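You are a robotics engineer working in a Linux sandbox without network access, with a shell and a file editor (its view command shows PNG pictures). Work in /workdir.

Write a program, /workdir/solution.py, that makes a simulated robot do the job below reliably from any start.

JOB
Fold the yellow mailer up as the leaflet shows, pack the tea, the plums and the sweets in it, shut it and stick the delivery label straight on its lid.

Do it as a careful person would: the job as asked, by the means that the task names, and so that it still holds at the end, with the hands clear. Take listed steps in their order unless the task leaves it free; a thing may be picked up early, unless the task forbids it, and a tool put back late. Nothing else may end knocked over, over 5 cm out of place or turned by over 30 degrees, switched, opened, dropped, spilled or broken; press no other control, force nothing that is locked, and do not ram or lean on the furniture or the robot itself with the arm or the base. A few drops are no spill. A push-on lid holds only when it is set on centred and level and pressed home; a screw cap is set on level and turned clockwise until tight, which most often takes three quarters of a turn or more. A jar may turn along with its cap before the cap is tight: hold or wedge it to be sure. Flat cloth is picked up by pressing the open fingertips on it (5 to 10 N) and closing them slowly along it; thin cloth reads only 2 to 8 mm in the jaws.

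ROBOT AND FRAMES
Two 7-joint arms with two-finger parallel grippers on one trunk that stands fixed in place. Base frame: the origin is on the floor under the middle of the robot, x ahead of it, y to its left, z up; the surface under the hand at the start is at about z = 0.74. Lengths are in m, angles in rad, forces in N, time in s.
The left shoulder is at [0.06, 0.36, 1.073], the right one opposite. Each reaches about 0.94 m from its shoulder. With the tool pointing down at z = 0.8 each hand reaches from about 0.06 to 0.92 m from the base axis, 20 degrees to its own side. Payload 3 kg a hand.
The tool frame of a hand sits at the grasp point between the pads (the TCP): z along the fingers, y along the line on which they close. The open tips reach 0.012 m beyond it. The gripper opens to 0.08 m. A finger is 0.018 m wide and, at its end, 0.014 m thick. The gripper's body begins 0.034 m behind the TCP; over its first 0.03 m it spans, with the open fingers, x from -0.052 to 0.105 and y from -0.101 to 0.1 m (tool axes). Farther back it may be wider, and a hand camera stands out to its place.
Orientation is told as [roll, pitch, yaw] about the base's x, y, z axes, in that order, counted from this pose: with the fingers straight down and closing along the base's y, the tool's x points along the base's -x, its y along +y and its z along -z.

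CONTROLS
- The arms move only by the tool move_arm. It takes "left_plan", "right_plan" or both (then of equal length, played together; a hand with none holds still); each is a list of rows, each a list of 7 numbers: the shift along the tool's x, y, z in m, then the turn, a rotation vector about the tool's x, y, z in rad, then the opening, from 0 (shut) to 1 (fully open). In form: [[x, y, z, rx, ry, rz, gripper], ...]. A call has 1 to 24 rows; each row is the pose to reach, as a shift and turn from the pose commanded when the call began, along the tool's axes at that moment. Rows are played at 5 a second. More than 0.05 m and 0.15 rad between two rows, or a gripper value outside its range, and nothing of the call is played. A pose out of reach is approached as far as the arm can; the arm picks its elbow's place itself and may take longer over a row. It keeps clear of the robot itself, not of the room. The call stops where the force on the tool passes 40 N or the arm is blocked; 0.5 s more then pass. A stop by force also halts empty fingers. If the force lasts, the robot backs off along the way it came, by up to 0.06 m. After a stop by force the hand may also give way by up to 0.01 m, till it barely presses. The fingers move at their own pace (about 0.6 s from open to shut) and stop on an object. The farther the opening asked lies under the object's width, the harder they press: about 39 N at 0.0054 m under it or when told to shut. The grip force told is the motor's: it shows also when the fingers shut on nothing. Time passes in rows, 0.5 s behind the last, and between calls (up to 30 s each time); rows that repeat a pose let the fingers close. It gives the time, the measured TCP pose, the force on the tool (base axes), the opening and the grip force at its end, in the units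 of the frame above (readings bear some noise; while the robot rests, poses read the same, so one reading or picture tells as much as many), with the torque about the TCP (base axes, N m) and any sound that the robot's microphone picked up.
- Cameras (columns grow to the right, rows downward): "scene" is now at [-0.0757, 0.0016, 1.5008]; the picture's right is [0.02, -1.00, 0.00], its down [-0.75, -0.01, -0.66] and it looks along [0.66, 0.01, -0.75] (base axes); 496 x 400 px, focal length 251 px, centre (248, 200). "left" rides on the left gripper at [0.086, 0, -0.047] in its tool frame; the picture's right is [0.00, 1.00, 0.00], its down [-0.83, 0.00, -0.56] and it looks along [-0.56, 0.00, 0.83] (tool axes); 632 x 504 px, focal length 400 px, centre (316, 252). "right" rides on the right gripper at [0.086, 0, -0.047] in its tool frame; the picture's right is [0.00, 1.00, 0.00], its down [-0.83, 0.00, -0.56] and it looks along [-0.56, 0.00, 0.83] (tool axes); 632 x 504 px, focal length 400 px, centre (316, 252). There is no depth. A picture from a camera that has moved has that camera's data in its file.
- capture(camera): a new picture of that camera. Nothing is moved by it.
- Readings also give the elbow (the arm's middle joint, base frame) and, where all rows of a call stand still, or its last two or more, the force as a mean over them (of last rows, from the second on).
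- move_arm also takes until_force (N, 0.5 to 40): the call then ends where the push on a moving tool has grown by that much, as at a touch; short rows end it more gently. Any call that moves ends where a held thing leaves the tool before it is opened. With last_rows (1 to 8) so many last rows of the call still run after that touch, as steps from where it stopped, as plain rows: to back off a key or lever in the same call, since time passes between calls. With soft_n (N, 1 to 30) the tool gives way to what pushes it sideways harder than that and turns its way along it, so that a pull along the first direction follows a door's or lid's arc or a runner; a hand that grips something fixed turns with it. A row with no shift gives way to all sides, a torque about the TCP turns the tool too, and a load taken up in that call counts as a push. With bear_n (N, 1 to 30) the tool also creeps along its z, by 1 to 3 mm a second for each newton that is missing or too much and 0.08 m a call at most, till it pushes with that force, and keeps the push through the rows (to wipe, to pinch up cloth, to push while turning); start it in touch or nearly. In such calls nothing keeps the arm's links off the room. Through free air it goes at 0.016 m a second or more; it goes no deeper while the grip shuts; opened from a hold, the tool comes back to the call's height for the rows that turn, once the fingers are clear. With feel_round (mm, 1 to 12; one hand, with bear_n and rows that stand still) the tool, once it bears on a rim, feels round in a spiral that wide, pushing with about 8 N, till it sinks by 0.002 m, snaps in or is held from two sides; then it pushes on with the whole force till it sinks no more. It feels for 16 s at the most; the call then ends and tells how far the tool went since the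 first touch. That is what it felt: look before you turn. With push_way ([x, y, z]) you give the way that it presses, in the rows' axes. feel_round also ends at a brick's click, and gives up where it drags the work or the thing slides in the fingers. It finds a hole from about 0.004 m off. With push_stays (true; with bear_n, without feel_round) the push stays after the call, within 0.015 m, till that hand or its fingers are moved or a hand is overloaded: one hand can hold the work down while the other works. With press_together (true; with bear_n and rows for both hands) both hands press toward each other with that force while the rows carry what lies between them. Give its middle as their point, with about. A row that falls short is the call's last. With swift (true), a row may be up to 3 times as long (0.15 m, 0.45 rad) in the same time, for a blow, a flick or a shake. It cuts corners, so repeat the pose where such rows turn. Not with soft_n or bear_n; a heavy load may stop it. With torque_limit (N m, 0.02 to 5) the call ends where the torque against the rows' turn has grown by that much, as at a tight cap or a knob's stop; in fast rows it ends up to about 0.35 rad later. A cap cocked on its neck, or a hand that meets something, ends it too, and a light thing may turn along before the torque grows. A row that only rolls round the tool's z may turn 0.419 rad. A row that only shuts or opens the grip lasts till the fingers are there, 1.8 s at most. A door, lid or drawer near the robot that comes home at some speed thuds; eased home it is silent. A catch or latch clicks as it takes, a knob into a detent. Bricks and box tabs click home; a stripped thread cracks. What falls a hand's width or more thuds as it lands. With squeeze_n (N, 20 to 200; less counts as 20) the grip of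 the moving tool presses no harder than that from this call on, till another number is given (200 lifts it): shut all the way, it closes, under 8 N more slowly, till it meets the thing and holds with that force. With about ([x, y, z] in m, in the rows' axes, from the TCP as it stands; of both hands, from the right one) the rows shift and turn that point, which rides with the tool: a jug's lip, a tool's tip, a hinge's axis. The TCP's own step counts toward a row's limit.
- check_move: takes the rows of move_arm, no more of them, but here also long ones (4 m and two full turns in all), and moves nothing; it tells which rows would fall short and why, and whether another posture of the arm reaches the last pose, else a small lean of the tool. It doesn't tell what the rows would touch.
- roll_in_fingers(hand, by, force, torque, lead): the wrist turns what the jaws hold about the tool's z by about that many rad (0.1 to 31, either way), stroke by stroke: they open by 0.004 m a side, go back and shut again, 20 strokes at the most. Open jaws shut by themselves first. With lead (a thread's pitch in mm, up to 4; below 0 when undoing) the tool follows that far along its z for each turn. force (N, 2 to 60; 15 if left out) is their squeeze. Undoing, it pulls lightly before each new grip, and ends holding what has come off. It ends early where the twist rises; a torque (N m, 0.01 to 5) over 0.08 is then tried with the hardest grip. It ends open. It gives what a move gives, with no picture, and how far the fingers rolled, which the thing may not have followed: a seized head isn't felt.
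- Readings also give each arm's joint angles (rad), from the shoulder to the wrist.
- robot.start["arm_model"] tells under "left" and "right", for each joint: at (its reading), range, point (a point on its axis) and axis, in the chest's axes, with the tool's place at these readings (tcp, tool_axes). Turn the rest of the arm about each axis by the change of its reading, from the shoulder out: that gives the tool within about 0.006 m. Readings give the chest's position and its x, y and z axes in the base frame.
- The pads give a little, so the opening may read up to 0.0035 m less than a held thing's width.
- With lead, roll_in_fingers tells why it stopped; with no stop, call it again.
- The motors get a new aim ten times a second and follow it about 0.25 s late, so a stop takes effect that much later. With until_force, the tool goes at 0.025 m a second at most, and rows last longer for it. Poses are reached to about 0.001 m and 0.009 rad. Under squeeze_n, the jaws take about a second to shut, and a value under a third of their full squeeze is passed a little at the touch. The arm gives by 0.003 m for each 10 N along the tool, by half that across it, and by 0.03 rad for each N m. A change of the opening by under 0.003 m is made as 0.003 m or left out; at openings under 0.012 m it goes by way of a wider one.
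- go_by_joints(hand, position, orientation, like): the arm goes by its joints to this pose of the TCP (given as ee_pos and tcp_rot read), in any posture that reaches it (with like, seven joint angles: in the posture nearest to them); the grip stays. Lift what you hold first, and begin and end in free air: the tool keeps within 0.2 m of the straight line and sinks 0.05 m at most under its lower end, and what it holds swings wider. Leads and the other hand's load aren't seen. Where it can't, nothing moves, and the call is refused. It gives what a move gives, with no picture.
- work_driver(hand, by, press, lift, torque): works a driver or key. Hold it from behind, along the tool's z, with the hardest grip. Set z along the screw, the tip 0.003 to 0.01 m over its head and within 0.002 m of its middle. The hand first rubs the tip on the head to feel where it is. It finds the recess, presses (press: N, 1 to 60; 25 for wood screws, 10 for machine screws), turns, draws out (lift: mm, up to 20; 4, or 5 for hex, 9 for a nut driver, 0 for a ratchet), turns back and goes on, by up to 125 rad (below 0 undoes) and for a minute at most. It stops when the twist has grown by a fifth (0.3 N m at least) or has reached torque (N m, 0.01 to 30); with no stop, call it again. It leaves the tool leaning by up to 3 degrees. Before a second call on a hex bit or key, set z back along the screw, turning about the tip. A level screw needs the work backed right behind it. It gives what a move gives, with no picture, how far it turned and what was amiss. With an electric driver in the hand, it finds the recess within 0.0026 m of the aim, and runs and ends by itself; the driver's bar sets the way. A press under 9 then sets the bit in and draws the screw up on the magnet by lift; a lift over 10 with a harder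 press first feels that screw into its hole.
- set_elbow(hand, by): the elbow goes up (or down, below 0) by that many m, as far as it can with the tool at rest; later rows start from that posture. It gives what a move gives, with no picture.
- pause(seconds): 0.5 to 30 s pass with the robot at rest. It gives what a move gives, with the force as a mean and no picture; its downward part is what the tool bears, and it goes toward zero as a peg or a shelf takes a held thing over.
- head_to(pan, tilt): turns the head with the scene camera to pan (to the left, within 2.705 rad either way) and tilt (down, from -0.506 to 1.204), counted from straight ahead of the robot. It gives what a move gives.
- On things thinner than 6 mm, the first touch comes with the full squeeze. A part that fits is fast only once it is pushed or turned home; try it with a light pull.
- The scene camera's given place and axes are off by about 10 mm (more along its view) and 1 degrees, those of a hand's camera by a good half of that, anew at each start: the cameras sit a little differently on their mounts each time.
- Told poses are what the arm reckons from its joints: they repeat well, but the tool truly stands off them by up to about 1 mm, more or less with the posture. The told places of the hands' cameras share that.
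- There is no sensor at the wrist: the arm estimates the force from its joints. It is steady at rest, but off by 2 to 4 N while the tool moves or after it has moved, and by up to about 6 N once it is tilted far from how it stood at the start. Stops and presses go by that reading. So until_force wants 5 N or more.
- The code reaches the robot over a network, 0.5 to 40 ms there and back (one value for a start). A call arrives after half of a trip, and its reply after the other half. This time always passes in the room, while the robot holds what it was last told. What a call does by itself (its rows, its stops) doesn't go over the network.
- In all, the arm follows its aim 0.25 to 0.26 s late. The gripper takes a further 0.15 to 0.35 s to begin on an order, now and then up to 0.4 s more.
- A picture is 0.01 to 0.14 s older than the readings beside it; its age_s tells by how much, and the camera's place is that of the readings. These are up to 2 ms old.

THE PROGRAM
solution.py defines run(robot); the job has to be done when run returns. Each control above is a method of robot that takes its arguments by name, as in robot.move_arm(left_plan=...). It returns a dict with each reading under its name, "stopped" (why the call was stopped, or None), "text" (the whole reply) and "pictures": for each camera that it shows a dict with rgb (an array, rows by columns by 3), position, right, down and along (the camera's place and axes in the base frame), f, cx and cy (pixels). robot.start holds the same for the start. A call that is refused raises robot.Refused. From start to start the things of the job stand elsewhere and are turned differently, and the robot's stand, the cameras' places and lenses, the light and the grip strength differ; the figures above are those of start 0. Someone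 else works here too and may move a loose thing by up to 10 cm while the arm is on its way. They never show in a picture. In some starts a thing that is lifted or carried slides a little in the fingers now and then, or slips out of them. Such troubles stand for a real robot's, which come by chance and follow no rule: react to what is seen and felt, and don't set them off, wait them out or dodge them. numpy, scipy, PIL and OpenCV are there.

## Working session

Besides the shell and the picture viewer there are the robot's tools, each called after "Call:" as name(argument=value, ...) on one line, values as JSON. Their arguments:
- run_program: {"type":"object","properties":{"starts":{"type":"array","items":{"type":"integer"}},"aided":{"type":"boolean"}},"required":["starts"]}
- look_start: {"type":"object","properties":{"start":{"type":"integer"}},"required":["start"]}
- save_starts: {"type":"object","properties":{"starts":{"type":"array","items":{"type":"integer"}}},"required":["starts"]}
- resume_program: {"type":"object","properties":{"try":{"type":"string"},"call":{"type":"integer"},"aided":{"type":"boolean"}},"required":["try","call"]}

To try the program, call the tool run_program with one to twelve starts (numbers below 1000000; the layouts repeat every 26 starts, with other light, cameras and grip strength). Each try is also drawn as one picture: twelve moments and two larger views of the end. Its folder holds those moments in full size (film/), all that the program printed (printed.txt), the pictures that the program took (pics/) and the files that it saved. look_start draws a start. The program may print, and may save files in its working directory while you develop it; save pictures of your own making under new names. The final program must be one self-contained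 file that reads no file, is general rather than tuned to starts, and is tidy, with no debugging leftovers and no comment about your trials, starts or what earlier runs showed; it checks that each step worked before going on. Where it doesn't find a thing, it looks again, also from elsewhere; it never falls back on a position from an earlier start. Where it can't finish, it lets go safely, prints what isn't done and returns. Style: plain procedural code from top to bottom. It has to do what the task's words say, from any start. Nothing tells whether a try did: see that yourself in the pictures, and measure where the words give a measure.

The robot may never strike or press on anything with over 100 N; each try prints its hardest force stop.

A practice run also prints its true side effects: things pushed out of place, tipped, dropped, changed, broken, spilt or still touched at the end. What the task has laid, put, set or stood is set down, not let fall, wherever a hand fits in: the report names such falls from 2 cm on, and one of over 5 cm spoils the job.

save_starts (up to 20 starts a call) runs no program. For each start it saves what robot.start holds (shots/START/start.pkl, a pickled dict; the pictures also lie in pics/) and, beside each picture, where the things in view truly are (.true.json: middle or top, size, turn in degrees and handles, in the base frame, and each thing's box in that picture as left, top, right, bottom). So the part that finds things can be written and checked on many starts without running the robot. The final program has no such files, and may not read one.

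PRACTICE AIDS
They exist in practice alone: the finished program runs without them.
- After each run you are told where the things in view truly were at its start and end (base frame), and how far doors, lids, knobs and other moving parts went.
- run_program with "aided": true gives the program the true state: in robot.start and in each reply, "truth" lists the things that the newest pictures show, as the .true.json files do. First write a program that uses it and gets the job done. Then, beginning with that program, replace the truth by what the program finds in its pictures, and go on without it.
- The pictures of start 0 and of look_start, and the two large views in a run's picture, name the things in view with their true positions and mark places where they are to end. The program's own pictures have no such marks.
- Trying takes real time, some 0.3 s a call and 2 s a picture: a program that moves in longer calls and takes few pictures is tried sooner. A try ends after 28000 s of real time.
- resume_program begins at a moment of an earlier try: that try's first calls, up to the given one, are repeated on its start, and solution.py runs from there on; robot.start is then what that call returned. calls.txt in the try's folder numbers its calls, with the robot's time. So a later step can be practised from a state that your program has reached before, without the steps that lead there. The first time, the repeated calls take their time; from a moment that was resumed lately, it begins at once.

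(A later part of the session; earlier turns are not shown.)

```bash
cd /workdir && cat dev/src/d2_plan.py dev/src/i_job.py dev/src/z_dev.py
```

```text
# ---------------------------------------------------------------- making room
# A zone is a list of rectangles (left, right, front, back) in the mailer's frame.

BLANK = [(-0.23, 0.23, -0.06, 0.06), (-0.15, 0.15, -0.12, 0.225), (-0.085, 0.085, 0.2, 0.287)]
TRAY = [(-0.23, 0.23, -0.06, 0.06), (-0.15, 0.15, -0.12, 0.175)]
LOW_WORK = TRAY + [(-0.31, 0.31, -0.04, 0.05)]
HIGH_WORK = TRAY + [(-0.385, 0.385, -0.07, 0.05), (-0.35, 0.35, -0.09, 0.1), (-0.27, 0.27, -0.125, 0.175)]
SHOULDERS = {side: vec(0.06, -0.36 * side) for side in HAND}
OVERHANG = 0.02         # of the front wall, while the first creases are made


def wing_zones(side):
    """The zones that low and high things have to keep out of while that hand raises the back wall."""
    def beside(reach, front, back):
        return (*sorted([0, reach * side]), front, back)

    low = BLANK + [beside(0.19, 0.15, 0.25), beside(-0.31, -0.04, 0.05)]
    return low, low + [beside(0.3, 0, 0.19), beside(0.26, 0, 0.31), beside(0.21, -0.16, 0), beside(-0.26, -0.11, 0.11)]


def feeder_points():
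    """Points round the feeder and the label that sticks out of it."""
    body = [(x, FEEDER_BEHIND + y, 0) for x in (-0.06, 0, 0.06) for y in (-0.06, 0, 0.06)]
    return placed(np.vstack([body, block(LABEL)[:2]]), world['label'])[:, :2]


def room(points, places, zone):
    """How far each point lies outside the zone at each of the places; below 0 inside."""
    offset = np.reshape(points, (1, -1, 2)) - np.reshape(places, (-1, 1, 3))[..., :2]
    yaw = np.reshape(places, (-1, 3))[:, 2:]
    x = offset[..., 0] * np.cos(yaw) + offset[..., 1] * np.sin(yaw)
    y = offset[..., 1] * np.cos(yaw) - offset[..., 0] * np.sin(yaw)
    gaps = []
    for left, right, front, back in zone:
        across, along = np.maximum(left - x, x - right), np.maximum(front - y, y - back)
        gaps.append(np.hypot(np.maximum(across, 0), np.maximum(along, 0)) + np.minimum(np.maximum(across, along), 0))
    return np.min(gaps, 0)


def room_outside(zones, points):
    """How far each point lies outside all of the zones, each of which is given with its places."""
    return np.min([room(points, places, zone).min(0) for places, zone in zones], 0)


def crowding(places, low, high):
    """For each place, a cost for how near the feeder, the leaflet and the robot are, and the room left to each carton."""
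    fixed = np.vstack([feeder_points(), world['leaflet'][::4], world['leaflet'][-1:], [(0.14, y) for y in np.arange(-0.2, 0.21, 0.05)]])
    gap = room(fixed, places, high).min(1)
    cost = 300 * np.maximum(0.012 - gap, 0) + 25 * np.maximum(0.04 - gap, 0)
    return cost, room([place[:2] for place in world['cartons'].values()], places, low)


def place_cost(places, low, high, best_x):
    """A cost for working at each of the places: what is in the way, and how far it is from where the arms work best."""
    cost, cartons = crowding(places, low, high)
    return cost + 0.4 * (cartons < 0.055).sum(1) + (((places - vec(best_x, 0, -90 * DEG)) / vec(0.07, 0.25, 0.45)) ** 2).sum(1)


def reach(side, places, x, y):
    """How far the point (x, y) of that hand's half lies from its shoulder at each of the places."""
    return room(SHOULDERS[side], places, [(side * x, side * x, y, y)])[:, 0]


def reach_cost(places):
    """A cost for each place at which a hand would fold too near its shoulder or too far from it."""
    return sum(30 * np.maximum(0.45 - reach(side, places, 0.07, -0.07), 0) + 60 * np.maximum(0.36 - reach(side, places, 0.24, -0.05), 0)
               + 150 * np.maximum(reach(side, places, 0.02, 0.09) - 0.78, 0) for side in HAND)


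def route(start, goal, bow=(0, 0), turns=0):
    """Places from start to goal, along a line that is bent aside by `bow`."""
    change = vec(*(goal - start)[:2], wrap(goal[2] - start[2]) + 2 * np.pi * turns)
    return np.array([start + change * part + vec(*bow, 0) * np.sin(np.pi * part) for part in np.linspace(0, 1, 25)])


def route_cost(places):
    cost, cartons = crowding(places, BLANK, BLANK)
    length = np.linalg.norm(np.diff(places * vec(1, 1, 0.2), axis=0), axis=1).sum()
    off_table = max(world['edge'] + 0.09 - places[:, 0].min(), 0)
    return cost.max() + 0.2 * cost.mean() + 0.4 * (cartons.min(0) < 0.055).sum() + 3 * length + 200 * off_table


def best_route(goal):
    """The cheapest way for the flat blank to `goal`, and its cost."""
    start = world['mailer']
    turn = wrap(goal[2] - start[2])
    routes = [route(start, goal, (x, y), turns) for x in (-0.05, 0, 0.05) for y in (-0.1, -0.05, 0, 0.05, 0.1)
              for turns in [0] + [-np.sign(turn)] * int(abs(turn) > 2)]
    costs = [route_cost(places) for places in routes]
    return routes[int(np.argmin(costs))], min(costs)


def choose_places():
    """Chooses where and by which hand the blank is creased at the table's edge, where and by which hand its back wall is raised,
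    and where the rest is done."""
    places = np.array([(x, y, yaw * DEG) for x in np.arange(max(0.42, world['edge'] + 0.1), 0.6, 0.015)
                       for y in np.arange(-0.2, 0.35, 0.02) for yaw in range(-114, -65, 6)])
    work_cost = place_cost(places, LOW_WORK, HIGH_WORK, 0.54) + reach_cost(places)
    endings = []
    for side in HAND:
        wing_cost = place_cost(places, *wing_zones(side), 0.49) + 150 * np.maximum(reach(side, places, 0.16, 0.3) - 0.8, 0)
        for work in (work_cost.argmin(), (work_cost + wing_cost).argmin()):
            apart = np.linalg.norm((places - places[work]) * vec(1, 1, 0.2), axis=1)
            cost = work_cost[work] + wing_cost + 3 * apart + 0.4 * (apart > 0)
            endings.append((cost.min(), side, places[cost.argmin()], places[work]))
    plans = []
    for side in HAND:
        for y in np.arange(0, 0.27, 0.03) * side:
            edge = vec(world['edge'] + 0.119 - OVERHANG, y, -90 * DEG)
            first = best_route(edge)[1] + ((abs(y) - 0.07) / 0.2) ** 2
            plans += [(first + route_cost(route(edge, wing)) + cost + 0.3 * (sweeper != side), side, edge, sweeper, wing, work)
                      for cost, sweeper, wing, work in endings]
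    best = min(plans, key=lambda plan: plan[0])
    world.update(zip(['edge hand', 'edge place', 'wing hand', 'wing place', 'work place'], best[1:]))
    log('plan', round(best[0], 2), world['edge hand'], world['wing hand'], *[np.round(world[k + ' place'] / vec(1, 1, DEG), 3) for k in ('edge', 'wing', 'work')])


# ---------------------------------------------------------------- the job

TRIES = 5


def let_all_go():
    """Sets down what a hand carries, lets go of the card and takes both hands clear."""
    for side in sorted(HAND, key=lambda side: world['doing'][side] != 'moving'):
        if world['doing'][side] == 'parked':
            continue
        resync(side)
        if aim(side)[2] == 0:
            if reading(side, 'opening') > 0.015:
                feel(side, at_height(aim(side), 0), step=0.003)
            move_both({side: [shifted(aim(side), width=reading(side, 'opening') + 0.02)]})
        draw_back(side)
        park(side)


def attempt(step, *arguments, panels=()):
    """Does a step; when it fails, takes the hands clear, looks at how things stand and does it again."""
    for count in range(TRIES):
        try:
            if count:
                let_all_go()
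                if step is not survey:
                    look(*panels)
            world['again'] = count > 0
            return step(*arguments)
        except Failed as trouble:
            log('   FAILED', step.__name__, arguments, trouble)
            note('at failure')
            if count == TRIES - 1:
                raise
            print('Once more, as %s.' % trouble)


def job():
    """The steps: what each does, its function and arguments, and the panels that it moves."""
    yield 'finding the things', survey, (), ()
    yield 'choosing where to work', choose_places, (), ()
    yield 'creasing the back wall', crease_back_wall, (), ('back', 'rock')
    yield 'raising the front wall', raise_front_wall, (), ('front', 'back', 'rock')
    yield 'raising the back wall', raise_back_wall, (), ('back', 'lid', 'rock')
    for side in (world['wing hand'], -world['wing hand']):
        yield 'folding the ears in', fold_ears, (side,), ('front', 'back', ('front ear', side), ('back ear', side))
    for side in HAND:
        yield 'folding the side walls', fold_side_wall, (side,), ('front', 'back', ('outer', side), ('inner', side))
    for name in CARTONS:
        yield 'packing the ' + name, pack_carton, (name,), ()
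    for side in HAND:
        yield 'folding the wings of the lid', fold_wing, (side,), ('lid', ('wing', side))
    yield 'shutting the lid', shut_lid, (), ('lid', 'tuck')
    yield 'sticking the label on', stick_label, (), ()


def run(robot):
    world.update(robot=robot, reading=robot.start, heard='', doing=dict.fromkeys(HAND, 'moving'), edge=0.4, cartons={}, greys={},
                 mounts={camera: np.zeros(6) for camera in CAMERAS}, folds=dict.fromkeys([*PANELS, 'rock'], 0.0))
    world['aim'] = {side: measured(side) for side in HAND}
    world.update({'side walls': dict.fromkeys(HAND, 'flat'), 'label taken': False})
    dev_init(robot)
    for task, step, arguments, panels in job():
        try:
            attempt(step, *arguments, panels=panels)
            dev_step(task)
        except (Failed, robot.Refused) as trouble:
            print('Not done: %s and all that follows it, as %s.' % (task, trouble))
            try:
                let_all_go()
            except (Failed, robot.Refused):
                print('The hands could not be taken clear.')
            return
    print('The mailer is folded, packed, shut and labelled.')


# ---------------------------------------------------------------- dev harness
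import builtins, os, pickle, time, copy
np.set_printoptions(precision=4, suppress=True, linewidth=200)
SHORT = {'front wall': 'front', 'back wall': 'back', 'lid': 'lid', 'tuck flap': 'tuck'}
for _s, _h in HAND.items():
    for _a, _b in [('front ear', 'front ear'), ('back ear', 'back ear'), ('lid wing', 'wing'), ('outer wall', 'outer'), ('wall top', 'top'), ('inner wall', 'inner')]:
        SHORT[_h + ' ' + _a] = (_b, _s)
TRUE, P, CALLS, SHOTS, DATA, HEARD, LAST = {}, {}, [0], [], [], [''], {}
def log(*a):
    with open('log.txt', 'a') as f: builtins.print(*a, file=f)
def nm(k): return k if isinstance(k, str) else 'LR'[k[1] > 0] + ''.join(w[0] if ' ' in k[0] else w[:3] for w in k[0].split())
def take_truth(r):
    for t in r.get('truth') or []:
        n = t['name'].replace('yellow mailer ', '')
        TRUE[SHORT.get(n, n)] = dict(t, call=CALLS[0])
def changes():
    out = []
    for k, t in TRUE.items():
        if 'now' in t and abs(t['now'] - LAST.get(k, 0)) > 1.5:
            out.append(f"{nm(k)}={t['now']:.0f}"); LAST[k] = t['now']
    t = TRUE.get('yellow mailer')
    if t and 'mailer' in world:
        d = in_mailer(t['centre']) * 1000
        out.insert(0, f"M[{d[0]:.0f},{d[1]:.0f},{wrap(t['yaw'] - world['mailer'][2] / DEG, 360):.0f}]t{t['tilt']}")
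    return ' '.join(out)
def note(tag, side=None):
    if 'mailer' not in world: return
    r = world['reading']
    fs = ' '.join(f"{HAND[s][0]}{np.round(about_z(-world['mailer'][2]) @ reading(s, 'force')).astype(int).tolist()}w{reading(s, 'opening') * 1000:.1f}".replace(' ', '') for s in (-1, 1) if world['doing'][s] != 'parked')
    if P.get('shots') or tag == 'at failure': world['robot'].capture(camera='scene')
    if tag.startswith('label') and 'delivery label' in TRUE:
        t = TRUE['delivery label']; fs += f" label{np.round(in_mailer(t['centre']) * 1000)} y{wrap(t['yaw'] - world['mailer'][2] / DEG, 360):.0f} t{t['tilt']} {t['foot_top_z']}"
    log(f"t{r['t']:.0f} c{CALLS[0]} {tag}: {changes()} | {fs} {HEARD[0]}"); HEARD[0] = ''
class Counting:
    def __init__(self, robot): self.r = robot; self.start = robot.start; self.Refused = robot.Refused
    def __getattr__(self, n):
        f = getattr(self.r, n)
        def g(**k):
            CALLS[0] += 1
            try: r = f(**k)
            except self.Refused as e:
                log('   REFUSED', CALLS[0], n, str(e)[:200]); raise
            take_truth(r); HEARD[0] += str(r.get('heard') or '')
            if n == 'capture':
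                SHOTS.append(dict(camera=k['camera'], reading={a: b for a, b in world['reading'].items() if a not in ('pictures', 'truth', 'text')}, truth=r.get('truth'), call=CALLS[0]))
            if r.get('stopped') and 'until_force' not in k: log('   STOP', CALLS[0], r['stopped'][:110])
            for l in r.get('text', '').split('\n'):
                if ('short' in l or 'out of reach' in l) and n not in ('capture', 'set_elbow', 'check_move'): log('   TEXT', CALLS[0], l[:200])
            return r
        return g
def dev_init(robot):
    world['robot'] = Counting(robot); take_truth(robot.start)
def record(kind, count, **more):
    DATA.append(dict(kind=kind, shots=list(range(len(SHOTS) - count, len(SHOTS))), true=copy.deepcopy(TRUE), call=CALLS[0], t=world['reading']['t'],
                     world=copy.deepcopy({k: v for k, v in world.items() if k not in ('robot', 'reading', 'bare')}), **more))
    pickle.dump((DATA, SHOTS), open('data.pkl', 'wb'))
def dev_look(views, panels, values, fit):
    record('look', len(views), panels=panels, values=values)
    t = TRUE.get('yellow mailer')
    if not t:
        log(f"t{world['reading']['t']:.0f} c{CALLS[0]} LOOK fit{fit:.2f} {values['x']:.3f} {values['y']:.3f} {values['yaw']:.1f}", ' '.join(f"{nm(k)}={values[k]:.0f}" for k in panels)); return values
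    true = {k: TRUE[k]['now'] for k in world['folds'] if k in TRUE and 'now' in TRUE[k]}
    true['rock'] = t['tilt'] if t['tilt'] > 3 else 0
    back = 0.058 * (1 - np.cos(true['rock'] * DEG)) * way(t['yaw'] + 90)
    true.update(x=t['centre'][0] - back[0], y=t['centre'][1] - back[1], yaw=t['yaw'])
    err = ' '.join(f"{nm(k)}={true.get(k, -1):.0f}{values[k] - true.get(k, 0):+.0f}" for k in world['folds'] if k in panels or abs(values[k] - true.get(k, values[k])) > 6)
    log(f"t{world['reading']['t']:.0f} c{CALLS[0]} LOOK{len(views)} fit{fit:.2f} at {true['x']:.3f} {true['y']:.3f} {true['yaw']:.0f} err[{(values['x'] - true['x']) * 1000:.1f},{(values['y'] - true['y']) * 1000:.1f},{wrap(values['yaw'] - true['yaw'], 360):.1f}] {err} || {changes().partition(' ')[2]}")
    if P.get('truth') and true.get('back', 0) > 5 and true.get('lid', 0) < 60:
        return {**values, **true}
    return values
def dev_survey():
    record('survey', len(SHOTS))
    log(f"t{world['reading']['t']:.0f} edge {world['edge']:.4f} mailer {world['mailer']} leaflet {world['leaflet'][[0, -1]].ravel()} bare {len(world['bare'])}")
    for n in CARTONS: dev_carton(n)
    t = TRUE.get('delivery label')
    if t: log('   label err', np.round((world['label'][:2] - t['centre'][:2]) * 1000, 1), round(wrap(world['label'][2] / DEG - t['yaw'], 360), 1))
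def dev_carton(n):
    record('carton', 1, name=n)
    t, p = TRUE.get(n), world['cartons'][n]
    if t: log('   ', n, 'at', np.round(in_mailer(t['centre']) * 1000), 'tilt', t['tilt'], 'err', np.round((p[:2] - t['centre'][:2]) * 1000, 1), round(wrap(p[2] / DEG - t['yaw'], 180), 1))
    else: log('   ', n, 'seen at', np.round(in_mailer(vec(*p[:2], TABLE)) * 1000), round(wrap((p[2] - world['mailer'][2]) / DEG, 180)))
def dev_packed():
    log('    tray', *[f"{n}{np.round(in_mailer(TRUE[n]['centre']) * 1000).astype(int).tolist()}" for n in CARTONS if n in TRUE and abs(in_mailer(TRUE[n]['centre'])[0]) < 0.12])
class Enough(Exception): pass
def dev_step(task):
    log(f"t{world['reading']['t']:.0f} c{CALLS[0]} DONE {task}")
    if P.get('last') == task: raise Enough()
_run = run
def run(robot):
    try: _run(robot)
    except Enough: pass
    except Exception:
        import traceback; log(traceback.format_exc()); raise
```

```bash
cd /workdir && for d in runs/075_start27 runs/075_start48 runs/075_start29 runs/075_start42 runs/072_start35 runs/072_start46 runs/072_start39; do echo "== $d"; grep -nE "flap rest|corner|outer up|beside|B hold" $d/log.txt | cut -c1-210 | head -10; done
```

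```text
== runs/075_start27
65:t336 c176 flap rest: M[-1,-0,0]t0 Rinn=47 Rout=39 Rfe=82 | l[1,0,3]w2.8 r[0,0,-2]w30.0 
78:t420 c232 B hold: M[3,-1,-1]t0 | l[-1,0,23]w46.0 
79:t423 c233 corner: M[3,-1,-1]t0 Rout=32 | l[-1,0,21]w46.0 r[2,0,1]w60.0 
80:t427 c234 outer up: M[3,-1,-1]t0 Rinn=63 Rtop=5 Rout=73 Rfe=88 Rbe=88 | l[0,0,21]w45.6 r[3,1,-1]w60.0 
81:t429 c235 beside: M[3,-1,-1]t0 Rinn=84 Rtop=9 Rout=78 | l[0,0,21]w45.6 r[4,0,1]w60.0 
102:t505 c277 flap rest: M[-0,-0,0]t0 Linn=47 Lbe=83 Lout=39 Lfe=84 | l[1,0,-4]w29.6 r[1,0,2]w2.8 
104:t514 c282 corner: M[-3,-1,-0]t0 | l[1,0,1]w60.0 r[1,0,3]w2.8 
105:t517 c283 outer up: M[-2,0,-0]t0 Linn=61 Ltop=4 Lout=74 Lfe=88 | l[0,1,0]w60.0 r[1,1,2]w2.8 
106:t520 c284 beside: M[-2,-1,-0]t0 Linn=82 Lbe=88 Ltop=9 Lout=79 | l[0,-1,1]w60.0 r[1,1,0]w2.8 
== runs/075_start48
74:t438 c238 flap rest: M[-1,-1,0]t0 Rout=37 Rfe=81 Rinn=48 | l[-1,-1,6]w2.8 r[-1,2,0]w29.8 
80:t484 c268 B hold: M[2,-0,0]t0 | l[0,-2,22]w46.4 
81:t487 c269 corner: M[2,-0,0]t0 Rout=32 | l[0,-3,22]w46.4 r[-2,-1,3]w60.0 
82:t491 c270 outer up: M[2,-0,0]t0 Rout=69 Rbe=88 Rtop=5 Rfe=87 Rinn=67 | l[1,-3,22]w46.3 r[3,1,-1]w59.9 
83:t493 c271 beside: M[2,-0,0]t0 Rout=73 Rtop=9 Rinn=88 | l[0,-2,22]w46.3 r[3,1,2]w60.1 
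103:t567 c312 flap rest: M[-1,-1,0]t0 Linn=46 Lfe=83 Lout=39 | l[0,0,0]w29.8 r[-2,0,2]w2.8 
105:t576 c317 corner: M[-1,-2,-0]t0 | l[1,-1,2]w59.8 r[0,-1,5]w2.8 
106:t580 c318 outer up: M[-1,-1,-0]t0 Linn=59 Lfe=88 Lout=76 Lbe=88 | l[-2,0,1]w59.8 r[1,-1,4]w2.8 
107:t582 c319 beside: M[-0,-1,-0]t0 Linn=80 Lout=81 | l[1,-2,2]w59.9 r[-1,0,3]w2.8 
== runs/075_start29
78:t438 c243 flap rest: M[-1,-0,-0]t0 Rout=37 Rinn=49 Rfe=81 | l[-1,1,5]w2.7 r[1,1,2]w29.9 
84:t484 c273 B hold: M[2,3,-1]t0 | l[0,-1,24]w46.6 
85:t488 c274 corner: M[2,3,-1]t0 Rout=27 | l[1,0,21]w46.6 r[1,-1,4]w59.8 
86:t491 c275 outer up: M[2,3,-1]t0 Rbe=84 Rout=46 Rtop=4 Rinn=66 Rfe=86 | l[1,1,21]w46.6 r[1,1,4]w60.2 
87:t494 c276 beside: M[-12,4,-0]t0 Lbe=105 Lfe=103 Rout=32 Rtop=12 Rinn=114 | l[-3,1,19]w47.3 r[15,1,15]w60.9 
98:t548 c310 B hold: M[3,-2,-1]t0 | l[0,-4,21]w46.6 
99:t552 c311 corner: M[3,-2,-1]t0 Rout=30 | l[0,-4,21]w46.6 r[0,1,3]w59.8 
100:t555 c312 outer up: M[3,-2,-1]t0 Rbe=84 Rout=40 Rtop=3 Rinn=82 Rfe=83 | l[0,-3,21]w46.6 r[2,1,3]w59.8 
101:t558 c313 beside: M[-3,-1,-1]t0 Lbe=85 Rbe=89 Lfe=84 Rout=34 Rtop=10 Rinn=116 Rfe=93 | l[-2,1,20]w46.2 r[19,-4,20]w60.5 
112:t611 c347 B hold: M[2,-3,-0]t0 | l[1,-3,22]w46.6 
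== runs/075_start42
72:t394 c211 flap rest: M[-1,0,-0]t0 Rinn=49 Rout=37 Rfe=81 | l[-2,-2,1]w3.0 r[0,-1,-2]w30.0 
78:t443 c241 B hold: M[2,-0,-0]t0 | l[-2,-4,24]w45.6 
79:t447 c242 corner: M[2,-0,-0]t0 Rout=27 | l[-2,-4,22]w45.6 r[-1,0,2]w59.7 
80:t451 c243 outer up: M[2,-0,-0]t0 Rbe=86 Rtop=4 Rinn=61 Rout=50 Rfe=86 | l[-2,-3,21]w45.4 r[2,1,2]w59.7 
81:t453 c244 beside: M[-14,2,-0]t0 Lfe=110 Lbe=113 Rbe=88 Rtop=13 Rinn=112 Rout=35 | l[-3,-2,20]w45.6 r[16,1,16]w61.3 
92:t508 c278 B hold: M[2,-2,-0]t0 | l[0,-5,21]w45.4 
93:t512 c279 corner: M[2,-2,-0]t0 Rout=28 | l[0,-6,21]w45.1 r[0,0,2]w59.7 
94:t516 c280 outer up: M[3,-2,-0]t0 Rbe=85 Rtop=4 Rinn=80 Rout=42 Rfe=84 | l[0,-5,21]w45.1 r[1,1,2]w59.7 
95:t518 c281 beside: M[-9,0,-0]t0 Lfe=102 Lbe=102 Rtop=10 Rinn=116 Rout=31 | l[-5,-5,23]w45.6 r[12,0,14]w60.8 
106:t572 c315 B hold: M[2,-2,-0]t0 | l[-1,-5,21]w45.6 
== runs/072_start35
87:t462 c268 flap rest: M[-1,0,-0]t0 Rinn=47 Rout=38 Rfe=81 | l[0,0,3]w2.9 r[-1,-2,-1]w29.8 
93:t507 c298 B hold: M[2,-0,-0]t0 | l[-3,0,24]w45.4 
94:t511 c299 corner: M[2,-0,-0]t0 Rout=34 | l[-2,0,22]w45.8 r[0,-1,2]w60.0 
95:t514 c300 outer up: M[2,-0,-0]t0 Rinn=65 Rtop=5 Rout=72 Rfe=88 Rbe=88 | l[-2,1,21]w45.6 r[2,-2,-1]w59.9 
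96:t517 c301 beside: M[2,-0,-0]t0 Rinn=86 Rtop=9 Rout=76 | l[-2,1,22]w45.6 r[3,0,1]w60.0 
115:t593 c341 flap rest: M[-1,-1,1]t0 Linn=46 Lout=39 Lfe=84 | l[-1,0,-1]w29.8 r[-1,-2,2]w2.9 
117:t602 c346 corner: M[-2,-2,-1]t0 | l[-1,1,-1]w59.7 r[0,-2,3]w2.9 
118:t606 c347 outer up: M[-2,-2,-1]t0 Linn=61 Ltop=4 Lout=75 Lfe=88 | l[-1,0,-2]w59.7 r[1,-2,3]w2.9 
119:t608 c348 beside: M[-2,-3,-1]t0 Linn=82 Ltop=9 Lbe=88 Lout=80 | l[-3,1,0]w59.7 r[0,-1,2]w2.9 
== runs/072_start46
84:t506 c287 flap rest: M[-2,-0,0]t0 Rinn=45 Rout=38 | l[1,-1,2]w3.0 r[0,0,0]w29.7 
97:t591 c343 B hold: M[3,-1,-1]t0 | l[-1,-2,21]w45.9 
98:t594 c344 corner: M[3,-1,-1]t0 Rout=32 | l[-1,0,21]w45.5 r[0,0,1]w60.1 
99:t598 c345 outer up: M[3,-1,-1]t0 Rinn=66 Rtop=7 Rout=68 Rbe=88 Rfe=88 | l[-1,-1,21]w45.5 r[0,1,1]w60.1 
100:t600 c346 beside: M[3,-1,-1]t0 Rinn=85 Rtop=10 Rout=74 | l[-1,-1,22]w45.5 r[1,0,2]w60.1 
120:t676 c387 flap rest: M[-0,-1,-0]t0 Lout=39 Linn=44 Lfe=83 | l[-3,0,1]w29.7 r[-1,-1,5]w2.6 
122:t685 c392 corner: M[-3,-1,-1]t0 | l[0,-3,1]w60.1 r[-1,1,4]w2.6 
123:t689 c393 outer up: M[-3,-1,-1]t0 Lout=74 Ltop=9 Linn=58 Lfe=88 | l[-2,-1,1]w59.7 r[-2,0,5]w2.6 
124:t691 c394 beside: M[-3,-1,-1]t0 Lbe=89 Lout=80 Ltop=13 Linn=78 | l[-1,-3,1]w60.1 r[-2,0,5]w2.6 
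== runs/072_start39
65:t365 c191 flap rest: M[1,0,1]t0 Rfe=83 Rout=40 Rinn=44 Rbe=81 | l[0,-2,2]w2.9 r[0,-2,2]w29.8 
72:t410 c221 B hold: M[2,2,-0]t0 Rfe=86 | l[-2,-8,22]w45.6 
73:t414 c222 corner: M[3,2,-0]t0 Rout=36 | l[-2,-8,21]w45.6 r[1,-1,1]w60.0 
74:t418 c223 outer up: M[3,2,-0]t0 Rfe=89 Rout=74 Rtop=6 Rinn=60 Rbe=88 | l[-1,-7,21]w45.6 r[1,0,2]w60.0 
75:t420 c224 beside: M[3,2,-0]t0 Rout=80 Rtop=10 Rinn=80 | l[-1,-7,21]w45.6 r[0,-2,3]w60.0 
95:t502 c268 flap rest: M[-1,-1,-0]t0 Lfe=84 Lbe=83 Linn=47 Lout=39 | l[0,-1,-1]w29.8 r[0,-2,4]w2.7 
97:t510 c273 corner: M[-1,-1,-0]t0 | l[-1,-3,1]w60.0 r[0,-1,5]w2.7 
98:t514 c274 outer up: M[-1,-1,-0]t0 Lfe=88 Lbe=88 Linn=60 Lout=75 | l[-1,-4,1]w60.0 r[0,-1,4]w2.7 
99:t516 c275 beside: M[-1,-1,-0]t0 Linn=80 Lout=80 | l[-2,-4,1]w60.0 r[0,-1,5]w2.7 
```

```bash
cd /workdir && sed -n 68,104p runs/075_start29/log.txt | cut -c1-200; echo; sed -n 58,82p runs/075_start27/log.txt | cut -c1-200; grep -E "label felt|label drawn|label" runs/075_start27/log.txt | cut -c1-220 | head -20
```

```text
t399 c224 LOOK3 fit0.94 at 0.554 0.181 -108 err[0.1,-0.1,0.1]  || 
t404 c227 pinched front: M[-1,-0,-0]t0 front=72 | l[0,0,1]w2.7 
t405 c228 tipped: M[-1,-0,-0]t6 Lout=3 front=68 | l[-1,1,0]w2.7 
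t412 c231 under: M[-1,-0,-0]t0 Lout=1 Rout=8 Rtop=4 Rinn=3 front=72 | l[1,1,3]w2.7 r[0,1,1]w79.6 
t415 c232 flap 42: M[-1,0,-0]t0 Rout=31 Rtop=11 Rinn=10 | l[-2,0,3]w2.7 r[2,1,3]w30.6 
t416 c233 flap up: M[-1,0,-0]t0 Rout=29 Rtop=7 Rinn=6 | l[-1,0,3]w2.7 r[1,0,2]w15.6 
t420 c235 raised: M[-1,0,-0]t0 Rout=75 Rtop=4 Rinn=3 Rfe=84 | l[-1,1,4]w2.7 r[4,-1,2]w2.7 
t422 c236 down: M[-1,-0,-0]t0 Rout=28 Rtop=11 Rinn=11 Rfe=81 | l[-1,0,4]w2.7 r[2,2,4]w2.7 
t425 c237 bent: M[-0,-0,-0]t0 Rout=10 Rinn=86 | l[3,1,5]w2.7 r[-1,1,3]w2.7 
t431 c239 up: M[-1,-0,-0]t0 Rout=74 Rtop=1 Rinn=40 Rfe=83 | l[0,1,5]w2.7 r[4,1,6]w2.7 
t438 c243 flap rest: M[-1,-0,-0]t0 Rout=37 Rinn=49 Rfe=81 | l[-1,1,5]w2.7 r[1,1,2]w29.9 
t449 c252 LOOK3 fit0.93 at 0.554 0.183 -108 err[0.6,-0.5,0.1] Rout=37-0 Rinn=49+3 || 
t458 c256 B hover: M[-0,-1,-0]t0 | l[0,1,1]w79.9 
t466 c262 B bite: M[1,-0,-0]t0 lid=-1 back=85 Lfe=80 front=87 | l[-2,-2,21]w39.4 
t472 c265 B hover: M[1,1,-1]t0 back=74 Lfe=81 front=76 | l[1,0,0]w79.9 
t482 c272 B bite: M[2,3,-1]t0 back=88 Lbe=80 Lfe=78 front=89 | l[1,-1,4]w47.3 
t484 c273 B hold: M[2,3,-1]t0 | l[0,-1,24]w46.6 
t488 c274 corner: M[2,3,-1]t0 Rout=27 | l[1,0,21]w46.6 r[1,-1,4]w59.8 
t491 c275 outer up: M[2,3,-1]t0 Rbe=84 Rout=46 Rtop=4 Rinn=66 Rfe=86 | l[1,1,21]w46.6 r[1,1,4]w60.2 
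t494 c276 beside: M[-12,4,-0]t0 Lbe=105 Lfe=103 Rout=32 Rtop=12 Rinn=114 | l[-3,1,19]w47.3 r[15,1,15]w60.9 
t495 c277 level: M[-19,4,-1]t0 Lbe=111 Rbe=89 Lfe=110 Rout=42 Rinn=110 Rfe=88 | l[-8,1,22]w46.6 r[20,-4,22]w45.9 
t497 c278 t0: M[-20,4,-1]t0 Rout=45 | l[-8,1,24]w46.6 r[17,0,20]w41.8 
   STOP 279 stopped in row 3 (right hand): the force on the tool passed its limit at 54 N (the readings are from after the
   FAILED fold_side_wall (1,) stopped in row 3 (right hand): the force on the tool passed its limit at 54 N (the readings are from after the stop); the commanded pose is now the measured one
t498 c280 at failure: M[-20,5,-1]t0 Rbe=86 Lfe=107 Rout=42 Rtop=8 Rinn=113 Rfe=85 | l[0,0,7]w47.3 r[2,1,3]w37.4 
t512 c289 LOOK3 fit0.95 at 0.557 0.197 -106 err[0.1,0.3,-0.1] front=76+2 back=74+1 Rout=35-0 Rinn=63+3 || back=74 Lbe=83 Rbe=82 Lfe=82 Rout=35 Rtop=1 Rinn=63 Rfe=81 front=76
t520 c293 B hover: M[2,-1,0]t0 | l[0,0,0]w79.9 
t529 c299 B bite: M[1,-3,0]t0 back=92 Lbe=81 Lfe=80 front=92 | l[-1,3,18]w41.1 
t535 c302 B hover: M[2,-4,-1]t0 back=74 front=76 | l[1,0,0]w79.9 
t546 c309 B bite: M[3,-2,-1]t0 back=88 Lfe=78 front=88 | l[0,1,3]w47.3 
t548 c310 B hold: M[3,-2,-1]t0 | l[0,-4,21]w46.6 
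t552 c311 corner: M[3,-2,-1]t0 Rout=30 | l[0,-4,21]w46.6 r[0,1,3]w59.8 
t555 c312 outer up: M[3,-2,-1]t0 Rbe=84 Rout=40 Rtop=3 Rinn=82 Rfe=83 | l[0,-3,21]w46.6 r[2,1,3]w59.8 
t558 c313 beside: M[-3,-1,-1]t0 Lbe=85 Rbe=89 Lfe=84 Rout=34 Rtop=10 Rinn=116 Rfe=93 | l[-2,1,20]w46.2 r[19,-4,20]w60.5 
t559 c314 level: M[-17,-1,-1]t0 Lbe=112 Rbe=95 Lfe=110 Rfe=98 | l[-8,0,22]w47.3 r[19,-1,17]w45.6 
t561 c315 t0: M[-18,-0,-1]t0 Lfe=112 | l[-7,1,23]w47.3 r[16,2,15]w41.5 
   STOP 316 stopped in row 4 (right hand): the force on the tool passed its limit at 53 N (the readings are from after the

t310 c164 under: M[-1,-0,0]t0 Rinn=4 Rtop=4 Rout=9 Lout=1 front=72 | l[2,1,3]w2.8 r[3,1,0]w80.0 
t313 c165 flap 42: M[-1,-0,0]t0 Rinn=7 Rtop=8 Rout=33 | l[1,1,5]w2.8 r[3,0,-3]w30.4 
t314 c166 flap up: M[-1,-0,0]t0 Rinn=6 Rtop=6 Rout=29 | l[-1,1,5]w2.8 r[2,2,1]w16.4 
t318 c168 raised: M[-1,-0,0]t0 Rinn=2 Rtop=4 Rout=76 Rfe=84 | l[1,1,3]w2.8 r[4,0,-2]w2.8 
t320 c169 down: M[-1,-0,0]t0 Rinn=11 Rtop=9 Rout=29 Rfe=82 | l[2,-1,5]w2.8 r[0,1,1]w2.8 
t323 c170 bent: M[-1,-0,0]t0 Rinn=83 Rtop=11 Rout=12 | l[2,0,3]w2.8 r[0,-1,2]w2.8 
t329 c172 up: M[-1,-0,0]t0 Rinn=37 Rtop=1 Rout=76 Rfe=84 | l[1,0,3]w2.8 r[1,1,-3]w2.8 
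t336 c176 flap rest: M[-1,-0,0]t0 Rinn=47 Rout=39 Rfe=82 | l[1,0,3]w2.8 r[0,0,-2]w30.0 
t347 c185 LOOK3 fit0.93 at 0.482 -0.020 -90 err[-0.8,-0.7,0.0] Rout=39-0 Rinn=47+3 || 
t356 c189 B hover: M[-1,1,-0]t0 | l[-1,0,0]w80.0 
t364 c195 B bite: M[-1,1,-0]t0 front=88 back=85 | l[-4,-1,22]w38.8 
t370 c198 B hover: M[1,1,-0]t0 front=75 back=75 | l[0,1,0]w79.6 
   STOP 204 stopped in row 2 (left hand): the force on the tool passed its limit at 40 N (the readings are from after the 
   FAILED fold_side_wall (1,) stopped in row 2 (left hand): the force on the tool passed its limit at 40 N (the readings are from after the stop); the commanded pose is now the measured one
t377 c205 at failure: M[2,-0,-0]t0 front=91 back=90 | l[0,0,4]w40.0 
t384 c211 LOOK3 fit0.97 at 0.482 -0.023 -90 err[-1.2,0.1,-0.4] front=75+3 back=74+0 Rout=34-0 Rinn=47+3 || Rout=34 front=75 back=74
t393 c215 B hover: M[2,1,-1]t0 | l[0,1,0]w80.0 
t400 c221 B bite: M[2,-1,-1]t0 front=92 back=92 | l[0,5,18]w41.6 
t406 c224 B hover: M[3,-2,-1]t0 front=75 back=74 | l[-1,1,0]w80.0 
t418 c231 B bite: M[3,-1,-1]t0 front=88 back=89 | l[1,0,4]w46.8 
t420 c232 B hold: M[3,-1,-1]t0 | l[-1,0,23]w46.0 
t423 c233 corner: M[3,-1,-1]t0 Rout=32 | l[-1,0,21]w46.0 r[2,0,1]w60.0 
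t427 c234 outer up: M[3,-1,-1]t0 Rinn=63 Rtop=5 Rout=73 Rfe=88 Rbe=88 | l[0,0,21]w45.6 r[3,1,-1]w60.0 
t429 c235 beside: M[3,-1,-1]t0 Rinn=84 Rtop=9 Rout=78 | l[0,0,21]w45.6 r[4,0,1]w60.0 
t430 c236 level: M[3,-1,-1]t0 Rinn=82 Rout=90 Rfe=90 Rbe=90 | l[-1,0,23]w45.6 r[10,-1,3]w45.6 
label [ 0.6632 -0.4167 -1.329 ] (0.08018532395362854, 0.0602123849093914) [[52, 52]] 1.5133116
   label err [-0.8  0.3] -0.1
label [ 0.6637 -0.4168 -1.3269] (0.08054906874895096, 0.06017901748418808) [[56, 56]] 1.5247986
t817 c449 label felt: M[0,0,-0]t0 | r[1,-1,0]w0.0 label[403. 184.  75.] y13 t0 [0.815, 0.816] 
t820 c450 label drawn: M[0,0,-0]t0 | r[5,-6,5]w0.0 label[403. 184.  75.] y13 t0 [0.815, 0.816] 
label [ 0.663  -0.4167 -1.327 ] (0.08006753027439117, 0.060992855578660965) [[56, 56]] 1.5245112
label [ 0.6635 -0.4169 -1.3273] (0.08017382770776749, 0.06120336800813675) [[56, 56]] 1.5225238
t840 c462 label raised 35: M[0,0,-0]t0 | r[1,-2,-2]w28.4 label[402. 186.  83.] y13 t0 [0.815, 0.831] 
t842 c463 label lifted: M[0,0,-0]t0 | r[1,0,0]w22.4 label[402. 186.  83.] y13 t0 [0.815, 0.83] 
t844 c464 label pinched: M[0,0,-0]t0 | r[1,-3,0]w0.4 label[401. 189.  87.] y13 t1 [0.815, 0.838] 
t849 c466 label peeled: M[0,0,-0]t0 | r[0,0,-1]w0.4 label[405. 171. 198.] y13 t74 [0.899, 0.977] 
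t854 c471 label over: M[0,0,-0]t0 | r[1,-1,1]w0.4 label[ 17.  11. 117.] y-0 t58 [0.824, 0.891] 
t859 c472 label touching: M[0,0,-0]t0 | r[1,-1,0]w0.4 label[18.  0. 80.] y-0 t23 [0.803, 0.838] 
t862 c473 label down: M[0,0,-0]t0 | r[4,0,1]w0.4 label[19.  7. 75.] y-0 t2 [0.801, 0.828] 
t863 c474 label opened: M[0,0,-0]t0 | r[1,0,0]w29.6 label[18. 10. 75.] y-0 t1 [0.802, 0.829] 
t866 c475 label pinned: M[0,0,-0]t0 | r[2,1,1]w29.6 label[18. 10. 74.] y1 t2 [0.801, 0.828] 
t870 c476 label peeled: M[0,0,-0]t0 | r[2,3,1]w77.6 label[18.  0. 62.] y1 t2 [0.8, 0.804] 
t871 c477 label off: M[0,0,-0]t0 | r[2,0,-4]w77.6 label[19.  0. 62.] y1 t2 [0.8, 0.804] 
   label seen [18.5 -6.8] [62.  80.5] 0.0
t886 c487 label pressed: M[0,-5,-1]t0 | r[1,0,0]w23.6 label[19. -6. 62.] y0 t2 [0.8, 0.804] 
```

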